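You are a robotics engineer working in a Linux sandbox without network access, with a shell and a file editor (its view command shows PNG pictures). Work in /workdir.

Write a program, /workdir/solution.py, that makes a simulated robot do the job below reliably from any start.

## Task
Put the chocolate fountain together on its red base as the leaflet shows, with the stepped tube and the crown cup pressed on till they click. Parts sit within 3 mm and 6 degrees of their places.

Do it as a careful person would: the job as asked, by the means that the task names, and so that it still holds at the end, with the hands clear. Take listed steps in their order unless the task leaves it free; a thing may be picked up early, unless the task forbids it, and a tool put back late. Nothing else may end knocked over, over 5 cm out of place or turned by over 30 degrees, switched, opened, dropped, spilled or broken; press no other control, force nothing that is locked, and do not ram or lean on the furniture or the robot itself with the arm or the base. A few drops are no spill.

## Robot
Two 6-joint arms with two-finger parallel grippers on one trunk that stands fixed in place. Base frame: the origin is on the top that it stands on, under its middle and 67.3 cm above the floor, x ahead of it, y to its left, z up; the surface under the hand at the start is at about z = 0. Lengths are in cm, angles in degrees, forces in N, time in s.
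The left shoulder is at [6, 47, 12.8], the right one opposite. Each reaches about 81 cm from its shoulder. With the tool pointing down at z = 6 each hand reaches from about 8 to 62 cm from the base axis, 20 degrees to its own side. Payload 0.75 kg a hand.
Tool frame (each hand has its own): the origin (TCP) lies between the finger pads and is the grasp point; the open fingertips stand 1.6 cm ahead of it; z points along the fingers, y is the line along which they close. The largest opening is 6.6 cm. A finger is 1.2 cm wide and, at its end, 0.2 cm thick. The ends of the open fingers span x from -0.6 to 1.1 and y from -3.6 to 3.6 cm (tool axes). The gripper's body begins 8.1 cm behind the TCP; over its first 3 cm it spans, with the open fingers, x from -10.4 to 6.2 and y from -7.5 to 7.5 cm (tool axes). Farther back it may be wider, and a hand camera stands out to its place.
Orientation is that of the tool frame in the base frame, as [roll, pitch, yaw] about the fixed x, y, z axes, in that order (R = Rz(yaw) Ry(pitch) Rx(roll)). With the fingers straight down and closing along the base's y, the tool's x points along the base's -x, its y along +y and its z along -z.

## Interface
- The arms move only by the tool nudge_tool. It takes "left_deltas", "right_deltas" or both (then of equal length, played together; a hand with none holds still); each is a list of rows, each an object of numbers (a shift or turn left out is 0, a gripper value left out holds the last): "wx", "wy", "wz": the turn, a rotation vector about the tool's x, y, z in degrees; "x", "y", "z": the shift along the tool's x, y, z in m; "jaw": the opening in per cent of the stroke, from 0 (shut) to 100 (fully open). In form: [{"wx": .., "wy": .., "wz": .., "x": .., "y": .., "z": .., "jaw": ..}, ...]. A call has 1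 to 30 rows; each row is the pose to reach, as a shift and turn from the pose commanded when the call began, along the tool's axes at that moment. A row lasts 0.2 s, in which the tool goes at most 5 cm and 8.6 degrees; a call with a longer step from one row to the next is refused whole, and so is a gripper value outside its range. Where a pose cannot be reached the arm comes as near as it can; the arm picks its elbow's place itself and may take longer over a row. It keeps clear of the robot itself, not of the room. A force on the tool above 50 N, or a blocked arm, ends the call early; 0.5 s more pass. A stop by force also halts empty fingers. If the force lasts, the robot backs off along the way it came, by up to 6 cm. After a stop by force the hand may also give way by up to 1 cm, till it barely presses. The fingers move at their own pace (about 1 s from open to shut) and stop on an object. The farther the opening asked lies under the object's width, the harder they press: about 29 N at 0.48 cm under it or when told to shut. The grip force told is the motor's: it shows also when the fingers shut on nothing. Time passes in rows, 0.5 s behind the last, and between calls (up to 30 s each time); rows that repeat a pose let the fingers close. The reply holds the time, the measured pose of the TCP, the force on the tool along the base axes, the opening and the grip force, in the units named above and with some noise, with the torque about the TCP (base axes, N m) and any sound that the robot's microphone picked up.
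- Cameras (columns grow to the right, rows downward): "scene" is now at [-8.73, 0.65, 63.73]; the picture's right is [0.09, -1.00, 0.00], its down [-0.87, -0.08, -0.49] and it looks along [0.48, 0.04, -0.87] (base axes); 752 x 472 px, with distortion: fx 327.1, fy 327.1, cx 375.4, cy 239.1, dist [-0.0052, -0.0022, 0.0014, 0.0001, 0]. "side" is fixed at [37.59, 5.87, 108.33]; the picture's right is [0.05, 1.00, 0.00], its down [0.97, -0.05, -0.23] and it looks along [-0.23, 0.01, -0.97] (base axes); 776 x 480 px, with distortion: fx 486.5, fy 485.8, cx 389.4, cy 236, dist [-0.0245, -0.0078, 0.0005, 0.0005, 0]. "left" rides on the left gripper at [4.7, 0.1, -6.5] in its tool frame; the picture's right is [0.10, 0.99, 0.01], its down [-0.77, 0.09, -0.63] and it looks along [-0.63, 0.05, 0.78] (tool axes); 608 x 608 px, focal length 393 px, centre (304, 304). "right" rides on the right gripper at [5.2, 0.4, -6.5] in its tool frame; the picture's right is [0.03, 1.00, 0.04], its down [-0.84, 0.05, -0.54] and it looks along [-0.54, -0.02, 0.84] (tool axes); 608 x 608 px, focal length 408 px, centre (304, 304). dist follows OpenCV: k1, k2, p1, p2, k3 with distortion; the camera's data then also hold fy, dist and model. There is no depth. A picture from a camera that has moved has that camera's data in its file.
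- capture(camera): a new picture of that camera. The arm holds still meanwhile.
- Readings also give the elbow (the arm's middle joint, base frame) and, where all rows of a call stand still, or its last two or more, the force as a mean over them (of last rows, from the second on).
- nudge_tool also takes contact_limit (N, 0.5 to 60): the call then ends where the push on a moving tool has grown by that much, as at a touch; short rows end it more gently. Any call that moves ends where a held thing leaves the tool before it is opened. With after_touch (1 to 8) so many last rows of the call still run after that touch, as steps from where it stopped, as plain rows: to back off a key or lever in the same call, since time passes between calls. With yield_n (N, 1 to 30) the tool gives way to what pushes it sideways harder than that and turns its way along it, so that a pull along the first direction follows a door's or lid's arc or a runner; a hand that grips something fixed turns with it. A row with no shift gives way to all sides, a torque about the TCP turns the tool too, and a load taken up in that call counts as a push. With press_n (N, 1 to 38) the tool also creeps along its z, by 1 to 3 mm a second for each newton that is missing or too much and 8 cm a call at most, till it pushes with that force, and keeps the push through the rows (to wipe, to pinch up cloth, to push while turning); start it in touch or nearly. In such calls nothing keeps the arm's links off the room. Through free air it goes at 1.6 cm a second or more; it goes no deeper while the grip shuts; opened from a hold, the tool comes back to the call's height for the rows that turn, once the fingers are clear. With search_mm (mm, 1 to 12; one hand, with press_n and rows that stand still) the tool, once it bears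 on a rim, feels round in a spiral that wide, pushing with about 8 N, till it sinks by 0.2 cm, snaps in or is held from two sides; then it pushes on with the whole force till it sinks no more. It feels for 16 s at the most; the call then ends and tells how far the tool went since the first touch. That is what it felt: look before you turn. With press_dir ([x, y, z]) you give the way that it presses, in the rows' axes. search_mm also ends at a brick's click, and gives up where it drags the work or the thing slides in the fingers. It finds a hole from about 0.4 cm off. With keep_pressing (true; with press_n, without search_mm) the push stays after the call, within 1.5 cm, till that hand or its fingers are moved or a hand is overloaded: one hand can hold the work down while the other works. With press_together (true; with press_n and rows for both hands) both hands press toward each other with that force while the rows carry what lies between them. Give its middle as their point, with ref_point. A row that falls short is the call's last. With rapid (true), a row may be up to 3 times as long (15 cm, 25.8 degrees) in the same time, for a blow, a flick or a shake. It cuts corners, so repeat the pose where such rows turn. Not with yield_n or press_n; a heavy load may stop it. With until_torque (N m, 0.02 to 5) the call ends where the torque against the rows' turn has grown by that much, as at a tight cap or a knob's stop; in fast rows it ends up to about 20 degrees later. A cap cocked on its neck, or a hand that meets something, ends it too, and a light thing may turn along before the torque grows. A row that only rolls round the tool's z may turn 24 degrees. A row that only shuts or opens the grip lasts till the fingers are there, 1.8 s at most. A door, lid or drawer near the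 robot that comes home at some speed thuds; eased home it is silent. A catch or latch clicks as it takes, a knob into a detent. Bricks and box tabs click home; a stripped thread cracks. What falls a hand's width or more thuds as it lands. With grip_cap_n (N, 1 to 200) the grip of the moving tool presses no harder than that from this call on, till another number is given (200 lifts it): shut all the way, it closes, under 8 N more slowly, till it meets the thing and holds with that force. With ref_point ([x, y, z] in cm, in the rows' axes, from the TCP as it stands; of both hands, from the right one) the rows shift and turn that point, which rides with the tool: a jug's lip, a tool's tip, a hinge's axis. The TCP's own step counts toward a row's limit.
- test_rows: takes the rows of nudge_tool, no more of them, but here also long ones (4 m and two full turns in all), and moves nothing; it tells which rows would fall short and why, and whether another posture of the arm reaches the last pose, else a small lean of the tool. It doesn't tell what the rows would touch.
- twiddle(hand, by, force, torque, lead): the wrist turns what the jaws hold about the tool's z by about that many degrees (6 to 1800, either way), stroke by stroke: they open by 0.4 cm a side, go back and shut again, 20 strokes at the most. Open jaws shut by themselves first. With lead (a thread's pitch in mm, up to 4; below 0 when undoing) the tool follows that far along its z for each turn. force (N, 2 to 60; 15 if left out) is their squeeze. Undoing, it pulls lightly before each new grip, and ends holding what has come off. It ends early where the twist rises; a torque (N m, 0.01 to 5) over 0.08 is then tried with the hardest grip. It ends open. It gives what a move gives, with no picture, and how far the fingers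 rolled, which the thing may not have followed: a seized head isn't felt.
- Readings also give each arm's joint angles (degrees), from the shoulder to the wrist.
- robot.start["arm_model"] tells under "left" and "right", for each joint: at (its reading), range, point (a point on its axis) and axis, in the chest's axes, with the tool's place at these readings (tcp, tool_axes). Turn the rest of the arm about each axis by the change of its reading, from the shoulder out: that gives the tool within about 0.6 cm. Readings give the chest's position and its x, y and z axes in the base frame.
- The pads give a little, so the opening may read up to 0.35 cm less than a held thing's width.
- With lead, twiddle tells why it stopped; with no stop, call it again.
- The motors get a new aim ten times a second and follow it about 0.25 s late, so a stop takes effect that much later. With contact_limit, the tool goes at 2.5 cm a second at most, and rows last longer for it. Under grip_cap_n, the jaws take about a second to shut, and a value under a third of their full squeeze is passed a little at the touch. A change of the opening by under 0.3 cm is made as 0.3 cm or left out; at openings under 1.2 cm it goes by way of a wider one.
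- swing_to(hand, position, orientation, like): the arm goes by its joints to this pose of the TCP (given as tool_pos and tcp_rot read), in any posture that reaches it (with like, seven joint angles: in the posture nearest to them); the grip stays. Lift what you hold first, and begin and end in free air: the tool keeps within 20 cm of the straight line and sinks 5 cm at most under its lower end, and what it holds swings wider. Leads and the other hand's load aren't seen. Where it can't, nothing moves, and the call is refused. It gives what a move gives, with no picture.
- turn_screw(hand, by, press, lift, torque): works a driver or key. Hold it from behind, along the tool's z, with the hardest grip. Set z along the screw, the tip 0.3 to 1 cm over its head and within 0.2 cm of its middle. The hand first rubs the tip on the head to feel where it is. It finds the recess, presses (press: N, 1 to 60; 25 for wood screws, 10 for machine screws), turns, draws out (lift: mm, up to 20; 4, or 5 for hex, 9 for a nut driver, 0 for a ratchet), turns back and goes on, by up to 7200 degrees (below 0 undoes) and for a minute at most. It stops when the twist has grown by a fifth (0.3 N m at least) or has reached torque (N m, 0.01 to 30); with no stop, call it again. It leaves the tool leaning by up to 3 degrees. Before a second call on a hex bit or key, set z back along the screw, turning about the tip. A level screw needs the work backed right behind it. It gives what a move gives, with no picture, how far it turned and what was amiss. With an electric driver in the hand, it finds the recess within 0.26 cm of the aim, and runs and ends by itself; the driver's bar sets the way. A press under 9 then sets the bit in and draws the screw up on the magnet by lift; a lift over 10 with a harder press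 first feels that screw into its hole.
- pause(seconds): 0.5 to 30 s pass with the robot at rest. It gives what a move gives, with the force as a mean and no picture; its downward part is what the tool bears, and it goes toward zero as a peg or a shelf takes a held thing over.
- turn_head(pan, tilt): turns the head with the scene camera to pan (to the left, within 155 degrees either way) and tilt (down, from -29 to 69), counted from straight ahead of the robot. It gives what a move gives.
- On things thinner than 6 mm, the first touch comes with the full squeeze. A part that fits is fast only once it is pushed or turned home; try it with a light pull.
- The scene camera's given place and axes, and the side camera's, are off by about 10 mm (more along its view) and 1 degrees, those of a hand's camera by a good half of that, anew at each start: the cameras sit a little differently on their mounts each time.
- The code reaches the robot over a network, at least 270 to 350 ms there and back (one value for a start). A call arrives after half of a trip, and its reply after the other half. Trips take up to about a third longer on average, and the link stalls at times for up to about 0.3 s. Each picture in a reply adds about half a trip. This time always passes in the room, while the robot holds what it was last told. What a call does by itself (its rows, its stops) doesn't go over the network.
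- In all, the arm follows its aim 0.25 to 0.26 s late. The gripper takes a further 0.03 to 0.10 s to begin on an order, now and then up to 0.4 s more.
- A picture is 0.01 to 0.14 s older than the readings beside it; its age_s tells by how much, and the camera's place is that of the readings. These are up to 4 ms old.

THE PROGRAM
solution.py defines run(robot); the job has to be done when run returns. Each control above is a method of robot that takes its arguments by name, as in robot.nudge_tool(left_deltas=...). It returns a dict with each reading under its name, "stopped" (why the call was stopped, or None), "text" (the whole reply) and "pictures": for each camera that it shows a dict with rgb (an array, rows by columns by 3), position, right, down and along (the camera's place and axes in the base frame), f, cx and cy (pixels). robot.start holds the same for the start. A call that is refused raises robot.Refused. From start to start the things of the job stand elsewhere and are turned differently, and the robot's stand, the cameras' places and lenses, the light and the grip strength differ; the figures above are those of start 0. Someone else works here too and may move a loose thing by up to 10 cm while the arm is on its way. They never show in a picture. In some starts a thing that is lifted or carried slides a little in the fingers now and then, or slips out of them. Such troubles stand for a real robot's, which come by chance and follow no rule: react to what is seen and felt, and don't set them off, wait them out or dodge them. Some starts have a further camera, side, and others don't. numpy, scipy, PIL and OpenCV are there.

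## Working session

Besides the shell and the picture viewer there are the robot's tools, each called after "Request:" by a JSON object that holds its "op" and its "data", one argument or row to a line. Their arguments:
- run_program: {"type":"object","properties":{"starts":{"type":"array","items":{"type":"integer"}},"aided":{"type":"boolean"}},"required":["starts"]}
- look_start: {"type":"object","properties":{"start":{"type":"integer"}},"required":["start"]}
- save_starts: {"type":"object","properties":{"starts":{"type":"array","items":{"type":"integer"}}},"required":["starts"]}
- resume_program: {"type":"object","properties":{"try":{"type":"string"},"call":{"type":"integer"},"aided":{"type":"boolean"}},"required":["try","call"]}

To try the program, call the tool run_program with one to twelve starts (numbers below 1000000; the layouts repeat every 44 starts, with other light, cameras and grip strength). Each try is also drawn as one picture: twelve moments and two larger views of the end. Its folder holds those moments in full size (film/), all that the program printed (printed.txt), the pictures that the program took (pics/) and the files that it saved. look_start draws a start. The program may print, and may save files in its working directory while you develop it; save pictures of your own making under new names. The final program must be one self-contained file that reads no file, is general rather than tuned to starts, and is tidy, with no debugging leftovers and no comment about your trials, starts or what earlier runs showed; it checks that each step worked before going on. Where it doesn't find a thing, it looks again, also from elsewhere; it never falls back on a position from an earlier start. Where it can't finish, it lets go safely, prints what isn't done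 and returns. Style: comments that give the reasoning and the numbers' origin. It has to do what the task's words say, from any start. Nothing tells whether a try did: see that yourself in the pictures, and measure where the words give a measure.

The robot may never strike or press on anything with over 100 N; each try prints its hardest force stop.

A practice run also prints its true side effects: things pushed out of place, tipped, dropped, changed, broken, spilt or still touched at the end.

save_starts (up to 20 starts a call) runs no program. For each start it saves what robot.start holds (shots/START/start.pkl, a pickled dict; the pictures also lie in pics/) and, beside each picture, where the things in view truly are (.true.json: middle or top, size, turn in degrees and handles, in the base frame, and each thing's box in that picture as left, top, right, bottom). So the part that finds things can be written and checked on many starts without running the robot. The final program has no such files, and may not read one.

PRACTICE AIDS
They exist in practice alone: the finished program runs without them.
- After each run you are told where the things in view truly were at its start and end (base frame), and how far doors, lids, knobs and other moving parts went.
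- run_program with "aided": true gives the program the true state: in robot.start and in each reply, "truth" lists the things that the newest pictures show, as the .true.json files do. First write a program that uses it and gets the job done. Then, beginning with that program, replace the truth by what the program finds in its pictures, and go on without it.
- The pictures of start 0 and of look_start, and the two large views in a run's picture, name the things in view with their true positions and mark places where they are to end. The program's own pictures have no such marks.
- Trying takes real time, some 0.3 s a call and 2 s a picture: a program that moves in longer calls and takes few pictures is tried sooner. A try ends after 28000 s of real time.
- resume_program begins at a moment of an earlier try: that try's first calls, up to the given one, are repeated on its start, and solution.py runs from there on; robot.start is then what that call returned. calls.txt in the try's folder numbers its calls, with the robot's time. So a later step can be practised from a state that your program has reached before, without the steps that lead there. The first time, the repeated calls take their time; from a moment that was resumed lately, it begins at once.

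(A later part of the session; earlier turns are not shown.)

```bash
cd /workdir && ls runs/017_start31 && cut -c1-170 runs/017_start31/log.txt | sed -n 1,110p
```

```text
calls.pkl
calls.txt
film
film.png
log.txt
pics
printed.txt
solution.py
mount left 0.78
mount right 0.79
== basin left 105 0.71
   # 30 l basin 0.75 err[-0.29  0.06  0.04] tilt0/0.3
   # 32 l basin 0.68 err[-0.3   0.06  0.04] tilt0/0.3
   # 39 l basin 0.58 err[-0.3   0.06  0.04] tilt0/0.3
gripped 2.88 2.78 33.1
   # 41 l basin 0.52 err[-0.19  0.13  0.04] tilt0/1.8 hand[ 0.02 -0.05 -0.03  1.76  0.43  0.  ]
   # 43 l basin 0.49 err[-0.16  0.05  0.04] tilt1/2.4 hand[ 0.01 -0.06 -0.04  1.85  0.48 -0.02]
postures [ -68.   38.  -39.   -6.   77. -146.] [ -68.   38.  -38.   -7.   77. -146.] [ -68.   39.  -29.   -7.   67. -145.]
   # 49 l basin 0.52 err[ 0.36  0.19 -0.01] tilt3/0.5 hand[ 0.01 -0.05 -0.04  1.75  0.47 -0.06]
   # 50 r basin 0.85 err[ 0.13  0.07 -0.01] tilt3/1.4 hand[-0.   -0.05 -0.04  1.23  0.27 -0.05] base 0.58
   # 53 l basin 0.51 err[0.03 0.02 0.11] tilt1/0.5 hand[ 0.01 -0.06 -0.03  1.65  0.52 -0.09] base 0.48
   # 54 r basin 0.82 err[0.06 0.01 0.03] tilt1/0.2 hand[ 0.01 -0.05 -0.04  1.31  0.37 -0.09] base 0.49
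 gate [-0.01 -0.03  2.13] lean 0.3 F [ 0.3 -1.  -1.5]
   # 55 l basin 0.50 err[0.06 0.01 0.04] tilt1/0.3 hand[ 0.01 -0.06 -0.03  1.42  0.39 -0.1 ] base 0.48
   # 56 r basin 0.83 err[0.06 0.01 0.04] tilt1/0.2 hand[ 0.01 -0.06 -0.03  1.37  0.39 -0.1 ] base 0.50
 gate [-0.01 -0.03  2.13] lean 0.5 F [ 0.3 -1.  -1.5]
 settled [-0.01 -0.03  2.13] lean 0.5 F [ 0.3 -1.  -1.5]
  down 0.4 [0.03 0.16 1.6 ] lean 0.1 F [ 0.3 -1.8 -1.9]
  down 0.4 [0.01 0.04 1.24] lean 0.2 F [ 0.3  0.  -1.5]
  down 0.4 [ 0.04 -0.04  0.95] lean 0.1 F [-0.2  0.1 -1. ]
  down 0.4 [ 0.03 -0.02  0.54] lean 0.4 F [ 0.2 -0.3 -2. ]
  down 0.4 [-0.01  0.05  0.23] lean 0.2 F [-1.8  3.5  0. ]
  down 0.4 [0.14 0.   0.09] lean 0.5 F [1.7 0.  7.6]
  down 0.14 [ 0.05 -0.    0.07] lean 0.2 F [-0.6  3.   0.3]
  down 0.05 [0.02 0.   0.08] lean 0.2 F [ 0.7  1.  -0.8]
   # 65 l basin 0.59 err[-0.1   0.03  0.05] tilt0/0.6 hand[ 0.03  0.04  0.01  1.36  0.92 -0.09] base 0.54
   # 66 r basin 0.57 err[-0.13  0.07  0.02] tilt0/0.8 hand[ 0.03  0.04  0.02  1.29  0.99 -0.06] base 0.43
  down 0.05 [-0.09 -0.08  0.05] lean 0.2 F [-2.4  5.5  0.7]
  down 0.05 [-0.03 -0.02  0.06] lean 0.1 F [-1.7  5.3  4.1]
  down 0.05 [ 0.03 -0.03  0.06] lean 0.3 F [-0.2  0.7  9.7]
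   # 70 l basin 0.59 err[-0.14  0.08 -0.02] tilt0/0.6 hand[0.02 0.05 0.01 1.22 1.11 0.1 ] base 0.59
   # 71 r basin 0.57 err[-0.12  0.07 -0.03] tilt0/0.7 hand[0.02 0.05 0.02 1.18 1.2  0.11] base 0.47
 seated [ 0.04 -0.03  0.04] lean 0.5 F [-0.2  0.7  9.7]
   # 75 l basin 0.83 err[ 0.02  0.03 -0.02] tilt0/0.9 base 0.63
   # 76 r basin 0.78 err[-0.01  0.04 -0.03] tilt0/1.2 base 0.55
 released [0.07 0.01 0.03] lean 1.3 F [-0.3 -2.2 -1.5]
== auger right 45 0.78
   # 82 r auger 0.55 err[0.19 0.11 0.01] tilt0/0.2
   # 84 r auger 0.58 err[ 0.19  0.1  -0.01] tilt0/0.2
   # 86 r auger 0.68 err[ 0.19  0.09 -0.02] tilt0/0.2
gripped 0.61 0.71 33.2
   # 88 r auger 0.62 err[ 0.16  0.04 -0.04] tilt0/0.3 hand[-0.04 -0.01 -0.07  0.25  0.27 -2.29]
   # 90 r auger 0.60 err[ 0.16  0.02 -0.08] tilt0/0.3 hand[-0.06 -0.01 -0.07  0.23  0.09 -4.3 ]
postures [ 80.  -3.   0. -40.  70.  62.] [ 80.  -3.   0. -39.  69.  63.] [ 80.  -3.  10. -42.  62.  70.]
   # 95 r auger 0.62 err[ 0.16 -0.17  0.16] tilt1/0.9 hand[-0.07 -0.01 -0.07  0.19  0.06 -5.03]
   # 96 l auger 0.57 err[ 0.13 -0.12  0.16] tilt1/0.7 hand[-0.03 -0.01 -0.07  0.17  0.56 -2.91] base 0.54 basin 0.76
   # 99 r auger 0.64 err[ 0.22 -0.02 -0.08] tilt1/0.6 hand[-0.05 -0.01 -0.09  0.22  0.19 -2.23]
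   # 100 l auger 0.59 err[ 0.14 -0.05 -0.08] tilt1/0.4 hand[-0.02 -0.01 -0.08  0.2   0.71 -2.02] base 0.61 basin 0.75
 gate [ 0.09 -0.08  2.25] lean 0.3 F [0.3 4.5 1.6]
   # 111 r auger 0.65 err[ 0.12 -0.05 -0.04] tilt1/0.7 hand[-0.06 -0.01 -0.09  0.19  0.2  -2.87]
   # 112 l auger 0.59 err[ 0.1  -0.06 -0.02] tilt1/0.5 hand[-0.03 -0.01 -0.09  0.17  0.53 -2.71] base 0.62 basin 0.76
 gate [ 0.24 -0.05  2.11] lean 0.4 F [-0.5  2.1 -0.9]
 settled [-0.01 -0.03  2.11] lean 0.2 F [ 0.1  0.1 -1.6]
  down 0.4 [-0.13  0.16  1.88] lean 0.5 F [1.3 3.4 0.8]
  down 0.4 [ 0.   -0.03  1.45] lean 0.1 F [-0.2  1.1  0.2]
  down 0.4 [0.08 0.07 1.17] lean 0.1 F [-0.7  0.   1.7]
  down 0.4 [0.12 0.04 0.58] lean 0.1 F [-0.5  0.5  1.5]
  down 0.4 [0.12 0.05 0.33] lean 0.0 F [ 0.9 -0.1  1.2]
  down 0.4 [0.1  0.04 0.  ] lean 0.1 F [1.4 0.9 2.3]
   # 129 r auger 0.62 err[ 0.14 -0.05 -0.05] tilt1/0.8 hand[-0.08 -0.01 -0.09  0.16  0.05 -4.37]
   # 130 l auger 0.56 err[ 0.11 -0.05 -0.06] tilt1/0.4 hand[-0.04 -0.01 -0.09  0.14  0.45 -3.45] base 0.61 basin 0.68
 seated [ 0.1   0.04 -0.01] lean 0.1 F [1.4 0.9 2.3]
   # 134 r auger 0.57 err[ 0.05 -0.08 -0.05] tilt0/0.4
   # 135 l auger 0.55 err[ 0.1  -0.07 -0.06] tilt0/0.4 base 0.58 basin 0.70
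 released [ 0.07  0.03 -0.01] lean 0.6 F [ 0.6 -0.3 -1.2]
== wide tube right 32 0.76
   # 141 r wide  0.76 err[-0.06  0.23 -0.11] tilt0/0.2
   # 143 r wide  0.75 err[-0.06  0.23 -0.11] tilt0/0.2
   # 146 r wide  0.59 err[-0.06  0.23 -0.11] tilt0/0.2
gripped 3.56 3.57 32.2
   # 148 r wide  0.62 err[-0.05  0.29 -0.16] tilt0/1.6 hand[ 0.16  0.02 -0.1   0.42  1.35  0.  ]
   # 150 r wide  0.68 err[-0.04  0.18 -0.34] tilt1/1.7 hand[ 0.16  0.03 -0.1   0.24  1.44  0.  ]
postures [ 39.   9. -20.  60.  96. -81.] [ 39.   9. -20.  60.  96. -81.] [  39.   16.   14.   63.   76. -117.]
   # 154 r wide  0.67 err[ 0.01  0.07 -0.12] tilt2/1.6 hand[ 0.19  0.02 -0.07  0.69  0.34  0.01]
   # 155 l basin 0.71 auger 0.47
   # 158 r wide  0.72 err[-0.05  0.07 -0.09] tilt1/0.5 hand[ 0.19  0.02 -0.06  0.78  0.13  0.01]
   # 159 l basin 0.70 auger 0.48
 gate [-0.01 -0.01 17.33] lean 0.0 F [3.9 1.9 1.1]
   # 160 r wide  0.72 err[-0.05  0.07 -0.09] tilt1/0.5 hand[ 0.19  0.02 -0.06  0.78  0.13  0.01]
   # 161 l basin 0.69 auger 0.48
 gate [-0.01 -0.01 17.33] lean 0.0 F [3.9 1.9 1.1]
 settled [-0.01 -0.01 17.33] lean 0.0 F [3.9 1.9 1.1]
  down 0.4 [-0.04 -0.01 16.91] lean 0.1 F [3.2 2.  0.5]
  down 0.4 [ 0.03 -0.08 16.44] lean 0.1 F [3.8 2.6 0.7]
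  down 0.4 [-0.04 -0.03 16.06] lean 0.1 F [4.4 1.9 0.1]
  down 0.4 [ 0.03 -0.01 15.84] lean 0.6 F [0.2 0.6 1. ]
  down 0.4 [-0.02  0.01 15.45] lean 0.2 F [-0.2  0.  -0.4]
   # 168 r wide  0.65 err[-0.09  0.   -0.08] tilt1/0.7 hand[ 0.14 -0.03 -0.09  0.97  1.1  -0.01] auger 0.48
   # 169 l wide  0.56 err[-0.01  0.02  0.04] tilt1/0.5 hand[ 0.12 -0.03 -0.07  0.94  0.4  -0.05] basin 0.73
 gate [ 0.03 -0.3   2.06] lean 0.1 F [ 0.4 -0.4  0.1]
   # 174 r wide  0.63 err[ 0.09  0.02 -0.02] tilt1/0.8 hand[ 0.13 -0.04 -0.08  1.02  0.92 -0.06] auger 0.45
   # 175 l wide  0.61 err[ 0.06  0.05 -0.01] tilt1/0.8 hand[ 0.12 -0.04 -0.06  0.94  0.34 -0.08] basin 0.74
 gate [-0.    0.05  1.81] lean 0.3 F [ 2.5  0.7 -2.5]
 settled [-0.    0.05  1.81] lean 0.3 F [ 2.5  0.7 -2.5]
  down 0.4 [ 0.09 -0.07  1.61] lean 0.5 F [0.4 0.  0.2]
  down 0.4 [ 0.04 -0.03  1.24] lean 0.4 F [ 0.  -0.1  0.1]
  down 0.4 [0.04 0.06 0.77] lean 0.2 F [0.7 0.  0.4]
  down 0.4 [0.   0.08 0.45] lean 0.1 F [0.4 0.2 1.2]
  down 0.4 [-0.03  0.09  0.08] lean 0.3 F [0.2 0.2 1.9]
  down 0.4 [0.14 0.1  0.07] lean 0.6 F [ 0.4 -1.2  5.6]
  down 0.05 [0.13 0.11 0.06] lean 0.3 F [-1.8 -1.6  6.7]
  down 0.05 [0.02 0.06 0.07] lean 0.4 F [2.  4.  2.3]
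   # 184 r wide  0.66 err[ 0.02  0.01 -0.06] tilt0/1.0 hand[ 0.14 -0.02 -0.08  0.81  1.62 -0.1 ] auger 0.49
   # 185 l wide  0.59 err[ 0.    0.05 -0.05] tilt0/0.2 hand[ 0.12 -0.02 -0.06  0.82  0.75 -0.05] basin 0.70
  down 0.05 [ 0.03 -0.    0.07] lean 0.1 F [-0.4  0.   7.9]
  down 0.05 [0.03 0.   0.07] lean 0.1 F [-1.4  0.2  7.9]
  down 0.05 [ 0.03 -0.    0.07] lean 0.1 F [-3.7 -2.4  6.4]
   # 189 r wide  0.66 err[-0.    0.05 -0.06] tilt1/0.6 hand[ 0.13 -0.03 -0.07  0.91  1.36 -0.05] auger 0.51
```

View /workdir/start0/pics/000_scene.png

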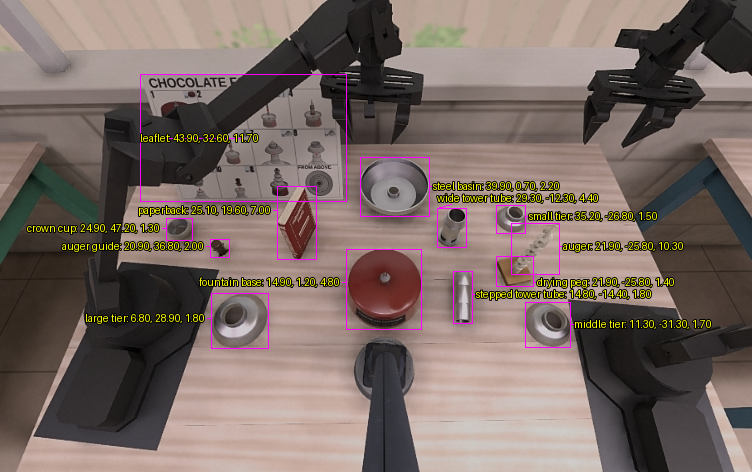

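```bash
cd /workdir && grep -v '   #' runs/017_start31/log.txt | cut -c1-140 | sed -n '/== large/,$p' | grep -v postures
```

```text
== large tier left 32 0.76
! 203 the large tier is not where it was
== large tier right 35 0.76
gripped 4.28 4.45 33.3
 gate [-0.01 -0.1  13.37] lean 0.6 F [ 4.6  3.8 -0.1]
 gate [-0.04  0.02 13.13] lean 0.0 F [ 0.6 -0.9  1.1]
 settled [-0.04  0.02 13.13] lean 0.0 F [ 0.6 -0.9  1.1]
  down 0.4 [ 0.01 -0.05 12.67] lean 0.1 F [1.  0.1 0.6]
  down 0.4 [-0.02  0.   12.32] lean 0.4 F [ 3.   2.5 -0.2]
  down 0.4 [-0.04 -0.03 11.88] lean 0.1 F [4.4 1.9 0.7]
  down 0.4 [ 0.06  0.02 11.6 ] lean 0.2 F [3.3 1.4 0.5]
 gate [0.03 0.04 2.86] lean 0.2 F [1.2 0.  1.3]
 gate [-0.01 -0.01  2.76] lean 0.2 F [-2.2 -3.3 -1. ]
 settled [-0.01 -0.01  2.76] lean 0.2 F [-2.2 -3.3 -1. ]
  down 0.4 [ 0.08 -0.06  2.46] lean 0.3 F [0.1 0.8 0.8]
  down 0.4 [ 0.03 -0.08  2.  ] lean 0.2 F [0.9 0.5 1.1]
  down 0.4 [-0.04  0.09  1.6 ] lean 0.4 F [0.  0.  1.6]
  down 0.4 [ 0.02 -0.07  1.24] lean 0.2 F [0.2 0.  0.3]
  down 0.4 [-0.04 -0.04  0.86] lean 0.0 F [0.5 0.  0.7]
  down 0.4 [-0.04 -0.07  0.48] lean 0.2 F [0.7 1.4 1.5]
  down 0.4 [-0.02 -0.01  0.09] lean 0.1 F [0.4 0.4 1.2]
  down 0.4 [0.12 0.03 0.  ] lean 0.4 F [ 0.  -1.7  5.5]
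 seated [0.11 0.03 0.01] lean 0.2 F [ 0.  -1.7  5.5]
 released [ 0.13 -0.04  0.05] lean 0.3 F [-0.6 -0.2 -1.7]
== stepped tube right 25 0.67
gripped 3.24 3.33 33.2
 gate [ 0.   -0.08 12.18] lean 0.1 F [3.2 1.9 0.1]
 gate [ 0.01 -0.05 12.02] lean 0.3 F [-2.4 -1.9 -2.1]
 settled [ 0.    0.02 12.14] lean 0.0 F [-3.  -2.2 -1.9]
  down 0.4 [ 0.1  -0.08 11.67] lean 0.4 F [1.2 0.8 0.5]
  down 0.4 [-0.07  0.09 11.37] lean 0.2 F [0.3 1.9 0.3]
  down 0.4 [ 0.07 -0.02 11.11] lean 0.3 F [0.4 0.6 1.1]
  down 0.4 [-0.02 -0.04 10.54] lean 0.1 F [4.1 2.4 0.3]
 gate [ 0.01 -0.08  1.72] lean 0.1 F [ 1.3  0.7 -0.6]
 gate [-0.11  0.06  1.61] lean 0.6 F [ 3.4  1.4 -1.3]
 settled [ 0.15 -0.08  1.49] lean 0.2 F [ 0.6  0.2 -0.7]
  down 0.4 [-0.03  0.07  1.24] lean 0.2 F [ 0.4  0.4 -0.2]
  down 0.4 [-0.04  0.02  0.8 ] lean 0.3 F [0.  0.1 0.3]
  down 0.4 [ 0.03 -0.06  0.44] lean 0.2 F [-0.3 -0.1  0.5]
  down 0.4 [0.03 0.01 0.1 ] lean 0.2 F [-0.7 -0.4  1.2]
  down 0.4 [0.09 0.02 0.09] lean 0.7 F [ 0.3 -0.9  5.6]
  down 0.05 [0.1  0.01 0.1 ] lean 0.5 F [-2.  -4.   6.4]
  down 0.05 [0.07 0.03 0.09] lean 0.3 F [-0.2 -0.4  4.8]
  down 0.05 [-0.08  0.    0.09] lean 0.8 F [4.  3.8 3.8]
  down 0.05 [0.04 0.   0.11] lean 0.5 F [-1.4 -2.3  5.8]
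  down 0.05 [ 0.04 -0.04  0.1 ] lean 0.3 F [2.9 1.8 4.4]
 seated [ 0.02 -0.02  0.11] lean 0.3 F [2.9 1.8 4.4]
 pressed 10 [ 0.08 -0.    0.1 ] lean 0.5 F [ 1.6  0.3 10.3] orce: [2.17, 0.25, 9.68]
right_torque: [-0.12, 0.04, 0.08]
right_opening: 3.24
right_grasp_force: 33.2
right_joint angles: [36.5, 7.8, 0.0, 109.3, 74.7, 72.9, -115.0]
right_elbow: [13.99, -41.1, 41.7]
right joints allow a turn about the tool's z of: [290.0, -60.0]
chest position: [-0.01, -0.0, 12.79]
chest axes: [[1.0, 0.0, 0.0001], [0.0, 1.0, 0.0], [-0.0001, 0.0, 1.0]]
head pan, tilt: [0.1, 58.0] {'left_mean force': [-3.25, 3.39, 0.0], 'right_mean force': [2.17, 0.25, 9.68], "right joints allow a turn about
 pressed 20 [0.29 0.14 0.05] lean 1.8 F [ 0.  -3.5 20.6]  {'left_mean force': [-3.28, 3.32, -0.15], 'right_mean force': [0.28, -3.56, 18.14]
 pressed 30 [ 0.71  0.44 -0.87] lean 3.1 F [-3.4 -7.2 29.9]  {'left_mean force': [-3.33, 3.41, 0.01], 'right_mean force': [-2.31, -5.86, 26.
 released [0.14 0.05 0.01] lean 0.2 F [-0.7  0.4 -2.3]
== middle tier right 36 0.76
gripped 3.96 4.1 33.2
 gate [ 0.34 -0.82  7.71] lean 0.8 F [0.  1.1 0.6]
 gate [ 0.   -0.    7.27] lean 0.1 F [3.5 3.2 0.2]
 settled [ 0.   -0.    7.27] lean 0.1 F [3.5 3.2 0.2]
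  down 0.4 [-0.    0.01  6.96] lean 0.2 F [3.7 2.7 0.8]
  down 0.4 [ 0.08 -0.01  6.61] lean 0.2 F [4.3 2.6 0.5]
  down 0.4 [ 0.11 -0.09  6.33] lean 0.1 F [0.4 0.3 1.7]
  down 0.4 [0.08 0.04 5.75] lean 0.2 F [4.5 3.1 0.1]
 gate [ 0.04 -0.22  4.37] lean 0.2 F [-0.2  1.1  0.4]
 gate [-0.03  0.    4.2 ] lean 0.1 F [3.2 2.3 0.3]
 settled [-0.03  0.    4.2 ] lean 0.1 F [3.2 2.3 0.3]
  down 0.4 [ 0.01 -0.12  3.83] lean 0.4 F [ 0.2 -0.7  0.8]
  down 0.4 [ 0.08 -0.    3.35] lean 0.1 F [1.1 0.  1.1]
  down 0.4 [ 0.1  -0.    3.02] lean 0.1 F [0.  0.4 0.3]
  down 0.4 [ 0.09 -0.08  2.65] lean 0.3 F [-0.8  0.5  1.4]
  down 0.4 [ 0.03 -0.01  2.3 ] lean 0.3 F [3.2 2.4 0.3]
  down 0.4 [ 0.01 -0.01  2.03] lean 0.2 F [ 2.2  2.4 -0.4]
  down 0.4 [ 0.02 -0.16  1.57] lean 0.2 F [0.7 0.1 1.1]
  down 0.4 [-0.04 -0.12  1.15] lean 0.3 F [ 0.1 -0.2  0.3]
  down 0.4 [-0.02  0.03  0.71] lean 0.1 F [ 0.4 -0.1  1.2]
  down 0.4 [ 0.01 -0.07  0.24] lean 0.1 F [ 0.2 -0.5  1.1]
  down 0.4 [ 0.04 -0.11  0.03] lean 0.3 F [ 0.3 -0.5  1. ]
 seated [-0.01 -0.08  0.06] lean 0.2 F [ 0.3 -0.5  1. ]
 released [0.01 0.06 0.03] lean 0.9 F [-2.6 -1.1 -1.7]
== small tier left 40 0.68
gripped 3.56 3.75 33.2
 gate [-0.01  0.06  3.53] lean 0.1 F [ 3.3 -5.3  1.8]
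 gate [ 0.04 -0.06  3.85] lean 0.4 F [-1.7  3.4 -2.3]
 settled [0.02 0.05 3.59] lean 0.2 F [-0.7  0.6 -0.7]
  down 0.4 [-0.07 -0.07  3.11] lean 0.3 F [ 1.3 -0.9  0. ]
  down 0.4 [ 0.05 -0.09  2.84] lean 0.2 F [ 2.8 -5.1  0.9]
  down 0.4 [-0.05 -0.05  2.38] lean 0.2 F [ 2.4 -4.3  0.6]
  down 0.4 [ 0.05 -0.04  2.02] lean 0.2 F [-1.   2.3 -1.5]
  down 0.4 [ 0.01 -0.03  1.82] lean 0.2 F [0.2 0.  1.2]
  down 0.4 [-0.   -0.02  1.45] lean 0.1 F [ 0.8 -0.4  0.7]
  down 0.4 [-0.01 -0.02  1.06] lean 0.2 F [-0.5 -0.8  0.8]
  down 0.4 [-0.07 -0.    0.63] lean 0.1 F [ 0.1 -0.5  0.8]
  down 0.4 [0.   0.02 0.12] lean 0.3 F [-0.8  0.7 -0.8]
  down 0.4 [-0.1   0.01  0.05] lean 0.3 F [0.7 0.2 5. ]
  down 0.06 [-0.04  0.    0.05] lean 0.2 F [-0.7  0.8  4.1]
 seated [-0.07 -0.01  0.02] lean 0.3 F [-0.7  0.8  4.1]
 released [-0.02 -0.    0.03] lean 0.6 F [ 2.  -4.1 -0.1]
== crown cup right 60 0.72
gripped 4.64 4.76 33.1
 gate [ 0.33 -0.31  1.82] lean 0.1 F [3.  3.6 2.1]
 gate [ 0.02 -0.05  1.55] lean 0.1 F [-2.1 -2.2 -1.6]
 settled [ 0.03 -0.02  1.49] lean 0.2 F [-1.5 -0.6  0.4]
  down 0.4 [ 0.03 -0.08  1.11] lean 0.2 F [2.6 3.3 2. ]
  down 0.4 [ 0.01 -0.1   0.83] lean 0.2 F [2.8 3.1 1.4]
  down 0.4 [ 0.   -0.02  0.42] lean 0.2 F [2.8 3.  2.3]
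  down 0.4 [ 0.14 -0.03  0.1 ] lean 0.4 F [2.3 3.  2.4]
  down 0.4 [ 0.04 -0.09  0.11] lean 0.6 F [1.7 1.5 5.5]
  down 0.05 [ 0.   -0.01  0.1 ] lean 0.1 F [-2.1 -2.6  2.3]
  down 0.05 [ 0.03 -0.03  0.09] lean 0.1 F [-0.9 -1.   6.2]
  down 0.05 [-0.   -0.02  0.11] lean 0.3 F [2.3 2.3 5.6]
  down 0.05 [-0.01 -0.01  0.1 ] lean 0.1 F [-2.2 -2.5  4.5]
  down 0.05 [0.  0.  0.1] lean 0.1 F [-1.  -1.3  4. ]
 seated [ 0.01 -0.    0.11] lean 0.1 F [-1.  -1.3  4. ]
 pressed 10 [ 0.1  -0.06  0.09] lean 0.5 F [-0.4 -1.4 11.6] : [-0.02, -1.48, 11.21]
right_torque: [-0.08, -0.01, -0.03]
right_opening: 4.64
right_grasp_force: 32.7
right_joint angles: [50.5, 2.4, 0.0, 84.8, 28.7, 77.0, -61.0]
right_elbow: [10.6, -41.41, 42.5]
right joints allow a turn about the tool's z of: [230.0, -110.0]
chest position: [-0.01, -0.0, 12.79]
chest axes: [[1.0, 0.0, 0.0001], [0.0, 1.0, 0.0], [-0.0001, 0.0, 1.0]]
head pan, tilt: [0.1, 58.0] {'left_mean force': [-3.31, 3.49, -0.36], 'right_mean force': [-0.02, -1.48, 11.21], "right joints allow a turn 
 pressed 20 [ 0.35 -0.23  0.04] lean 2.3 F [ 0.5 -1.6 20.4]  {'left_mean force': [-3.31, 3.58, -0.6], 'right_mean force': [0.87, -1.15, 20.2
 pressed 30 [ 0.71 -0.44 -0.36] lean 4.0 F [ 1.  -0.4 31.8]  {'left_mean force': [-3.55, 3.48, -0.43], 'right_mean force': [1.32, -0.82, 30.
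 released [ 0.04 -0.01 -0.03] lean 0.2 F [-0.1 -0.4 -1.9]
== auger guide left 50 0.69
gripped 1.87 1.94 33.3
 gate [-0.02 -0.07  2.11] lean 0.2 F [ 1.5 -6.8  2.8]
 gate [-0.01  0.03  2.11] lean 0.5 F [ 0.4 -2.2 -0.7]
 settled [-0.01  0.03  2.11] lean 0.5 F [ 0.4 -2.2 -0.7]
  down 0.4 [-0.17 -0.03  1.75] lean 0.4 F [ 1.4 -6.6  3.8]
  down 0.4 [ 0.06 -0.02  1.51] lean 0.3 F [ 0.3 -6.   2.5]
  down 0.4 [0.15 0.12 0.97] lean 0.2 F [ 2.3 -5.4  1.3]
  down 0.4 [0.03 0.06 0.76] lean 0.3 F [ 1.1 -5.2  1.7]
  down 0.4 [-0.16 -0.12  0.1 ] lean 0.2 F [ 0.5 -6.5  1.6]
  down 0.4 [-0.11 -0.1  -0.21] lean 0.3 F [ 1.5 -6.1  1.2]
 seated [-0.11 -0.06 -0.23] lean 0.1 F [ 1.5 -6.1  1.2]
 released [ 0.11 -0.04 -0.96] lean 1.3 F [ 0.2 -3.6  0.5]
```

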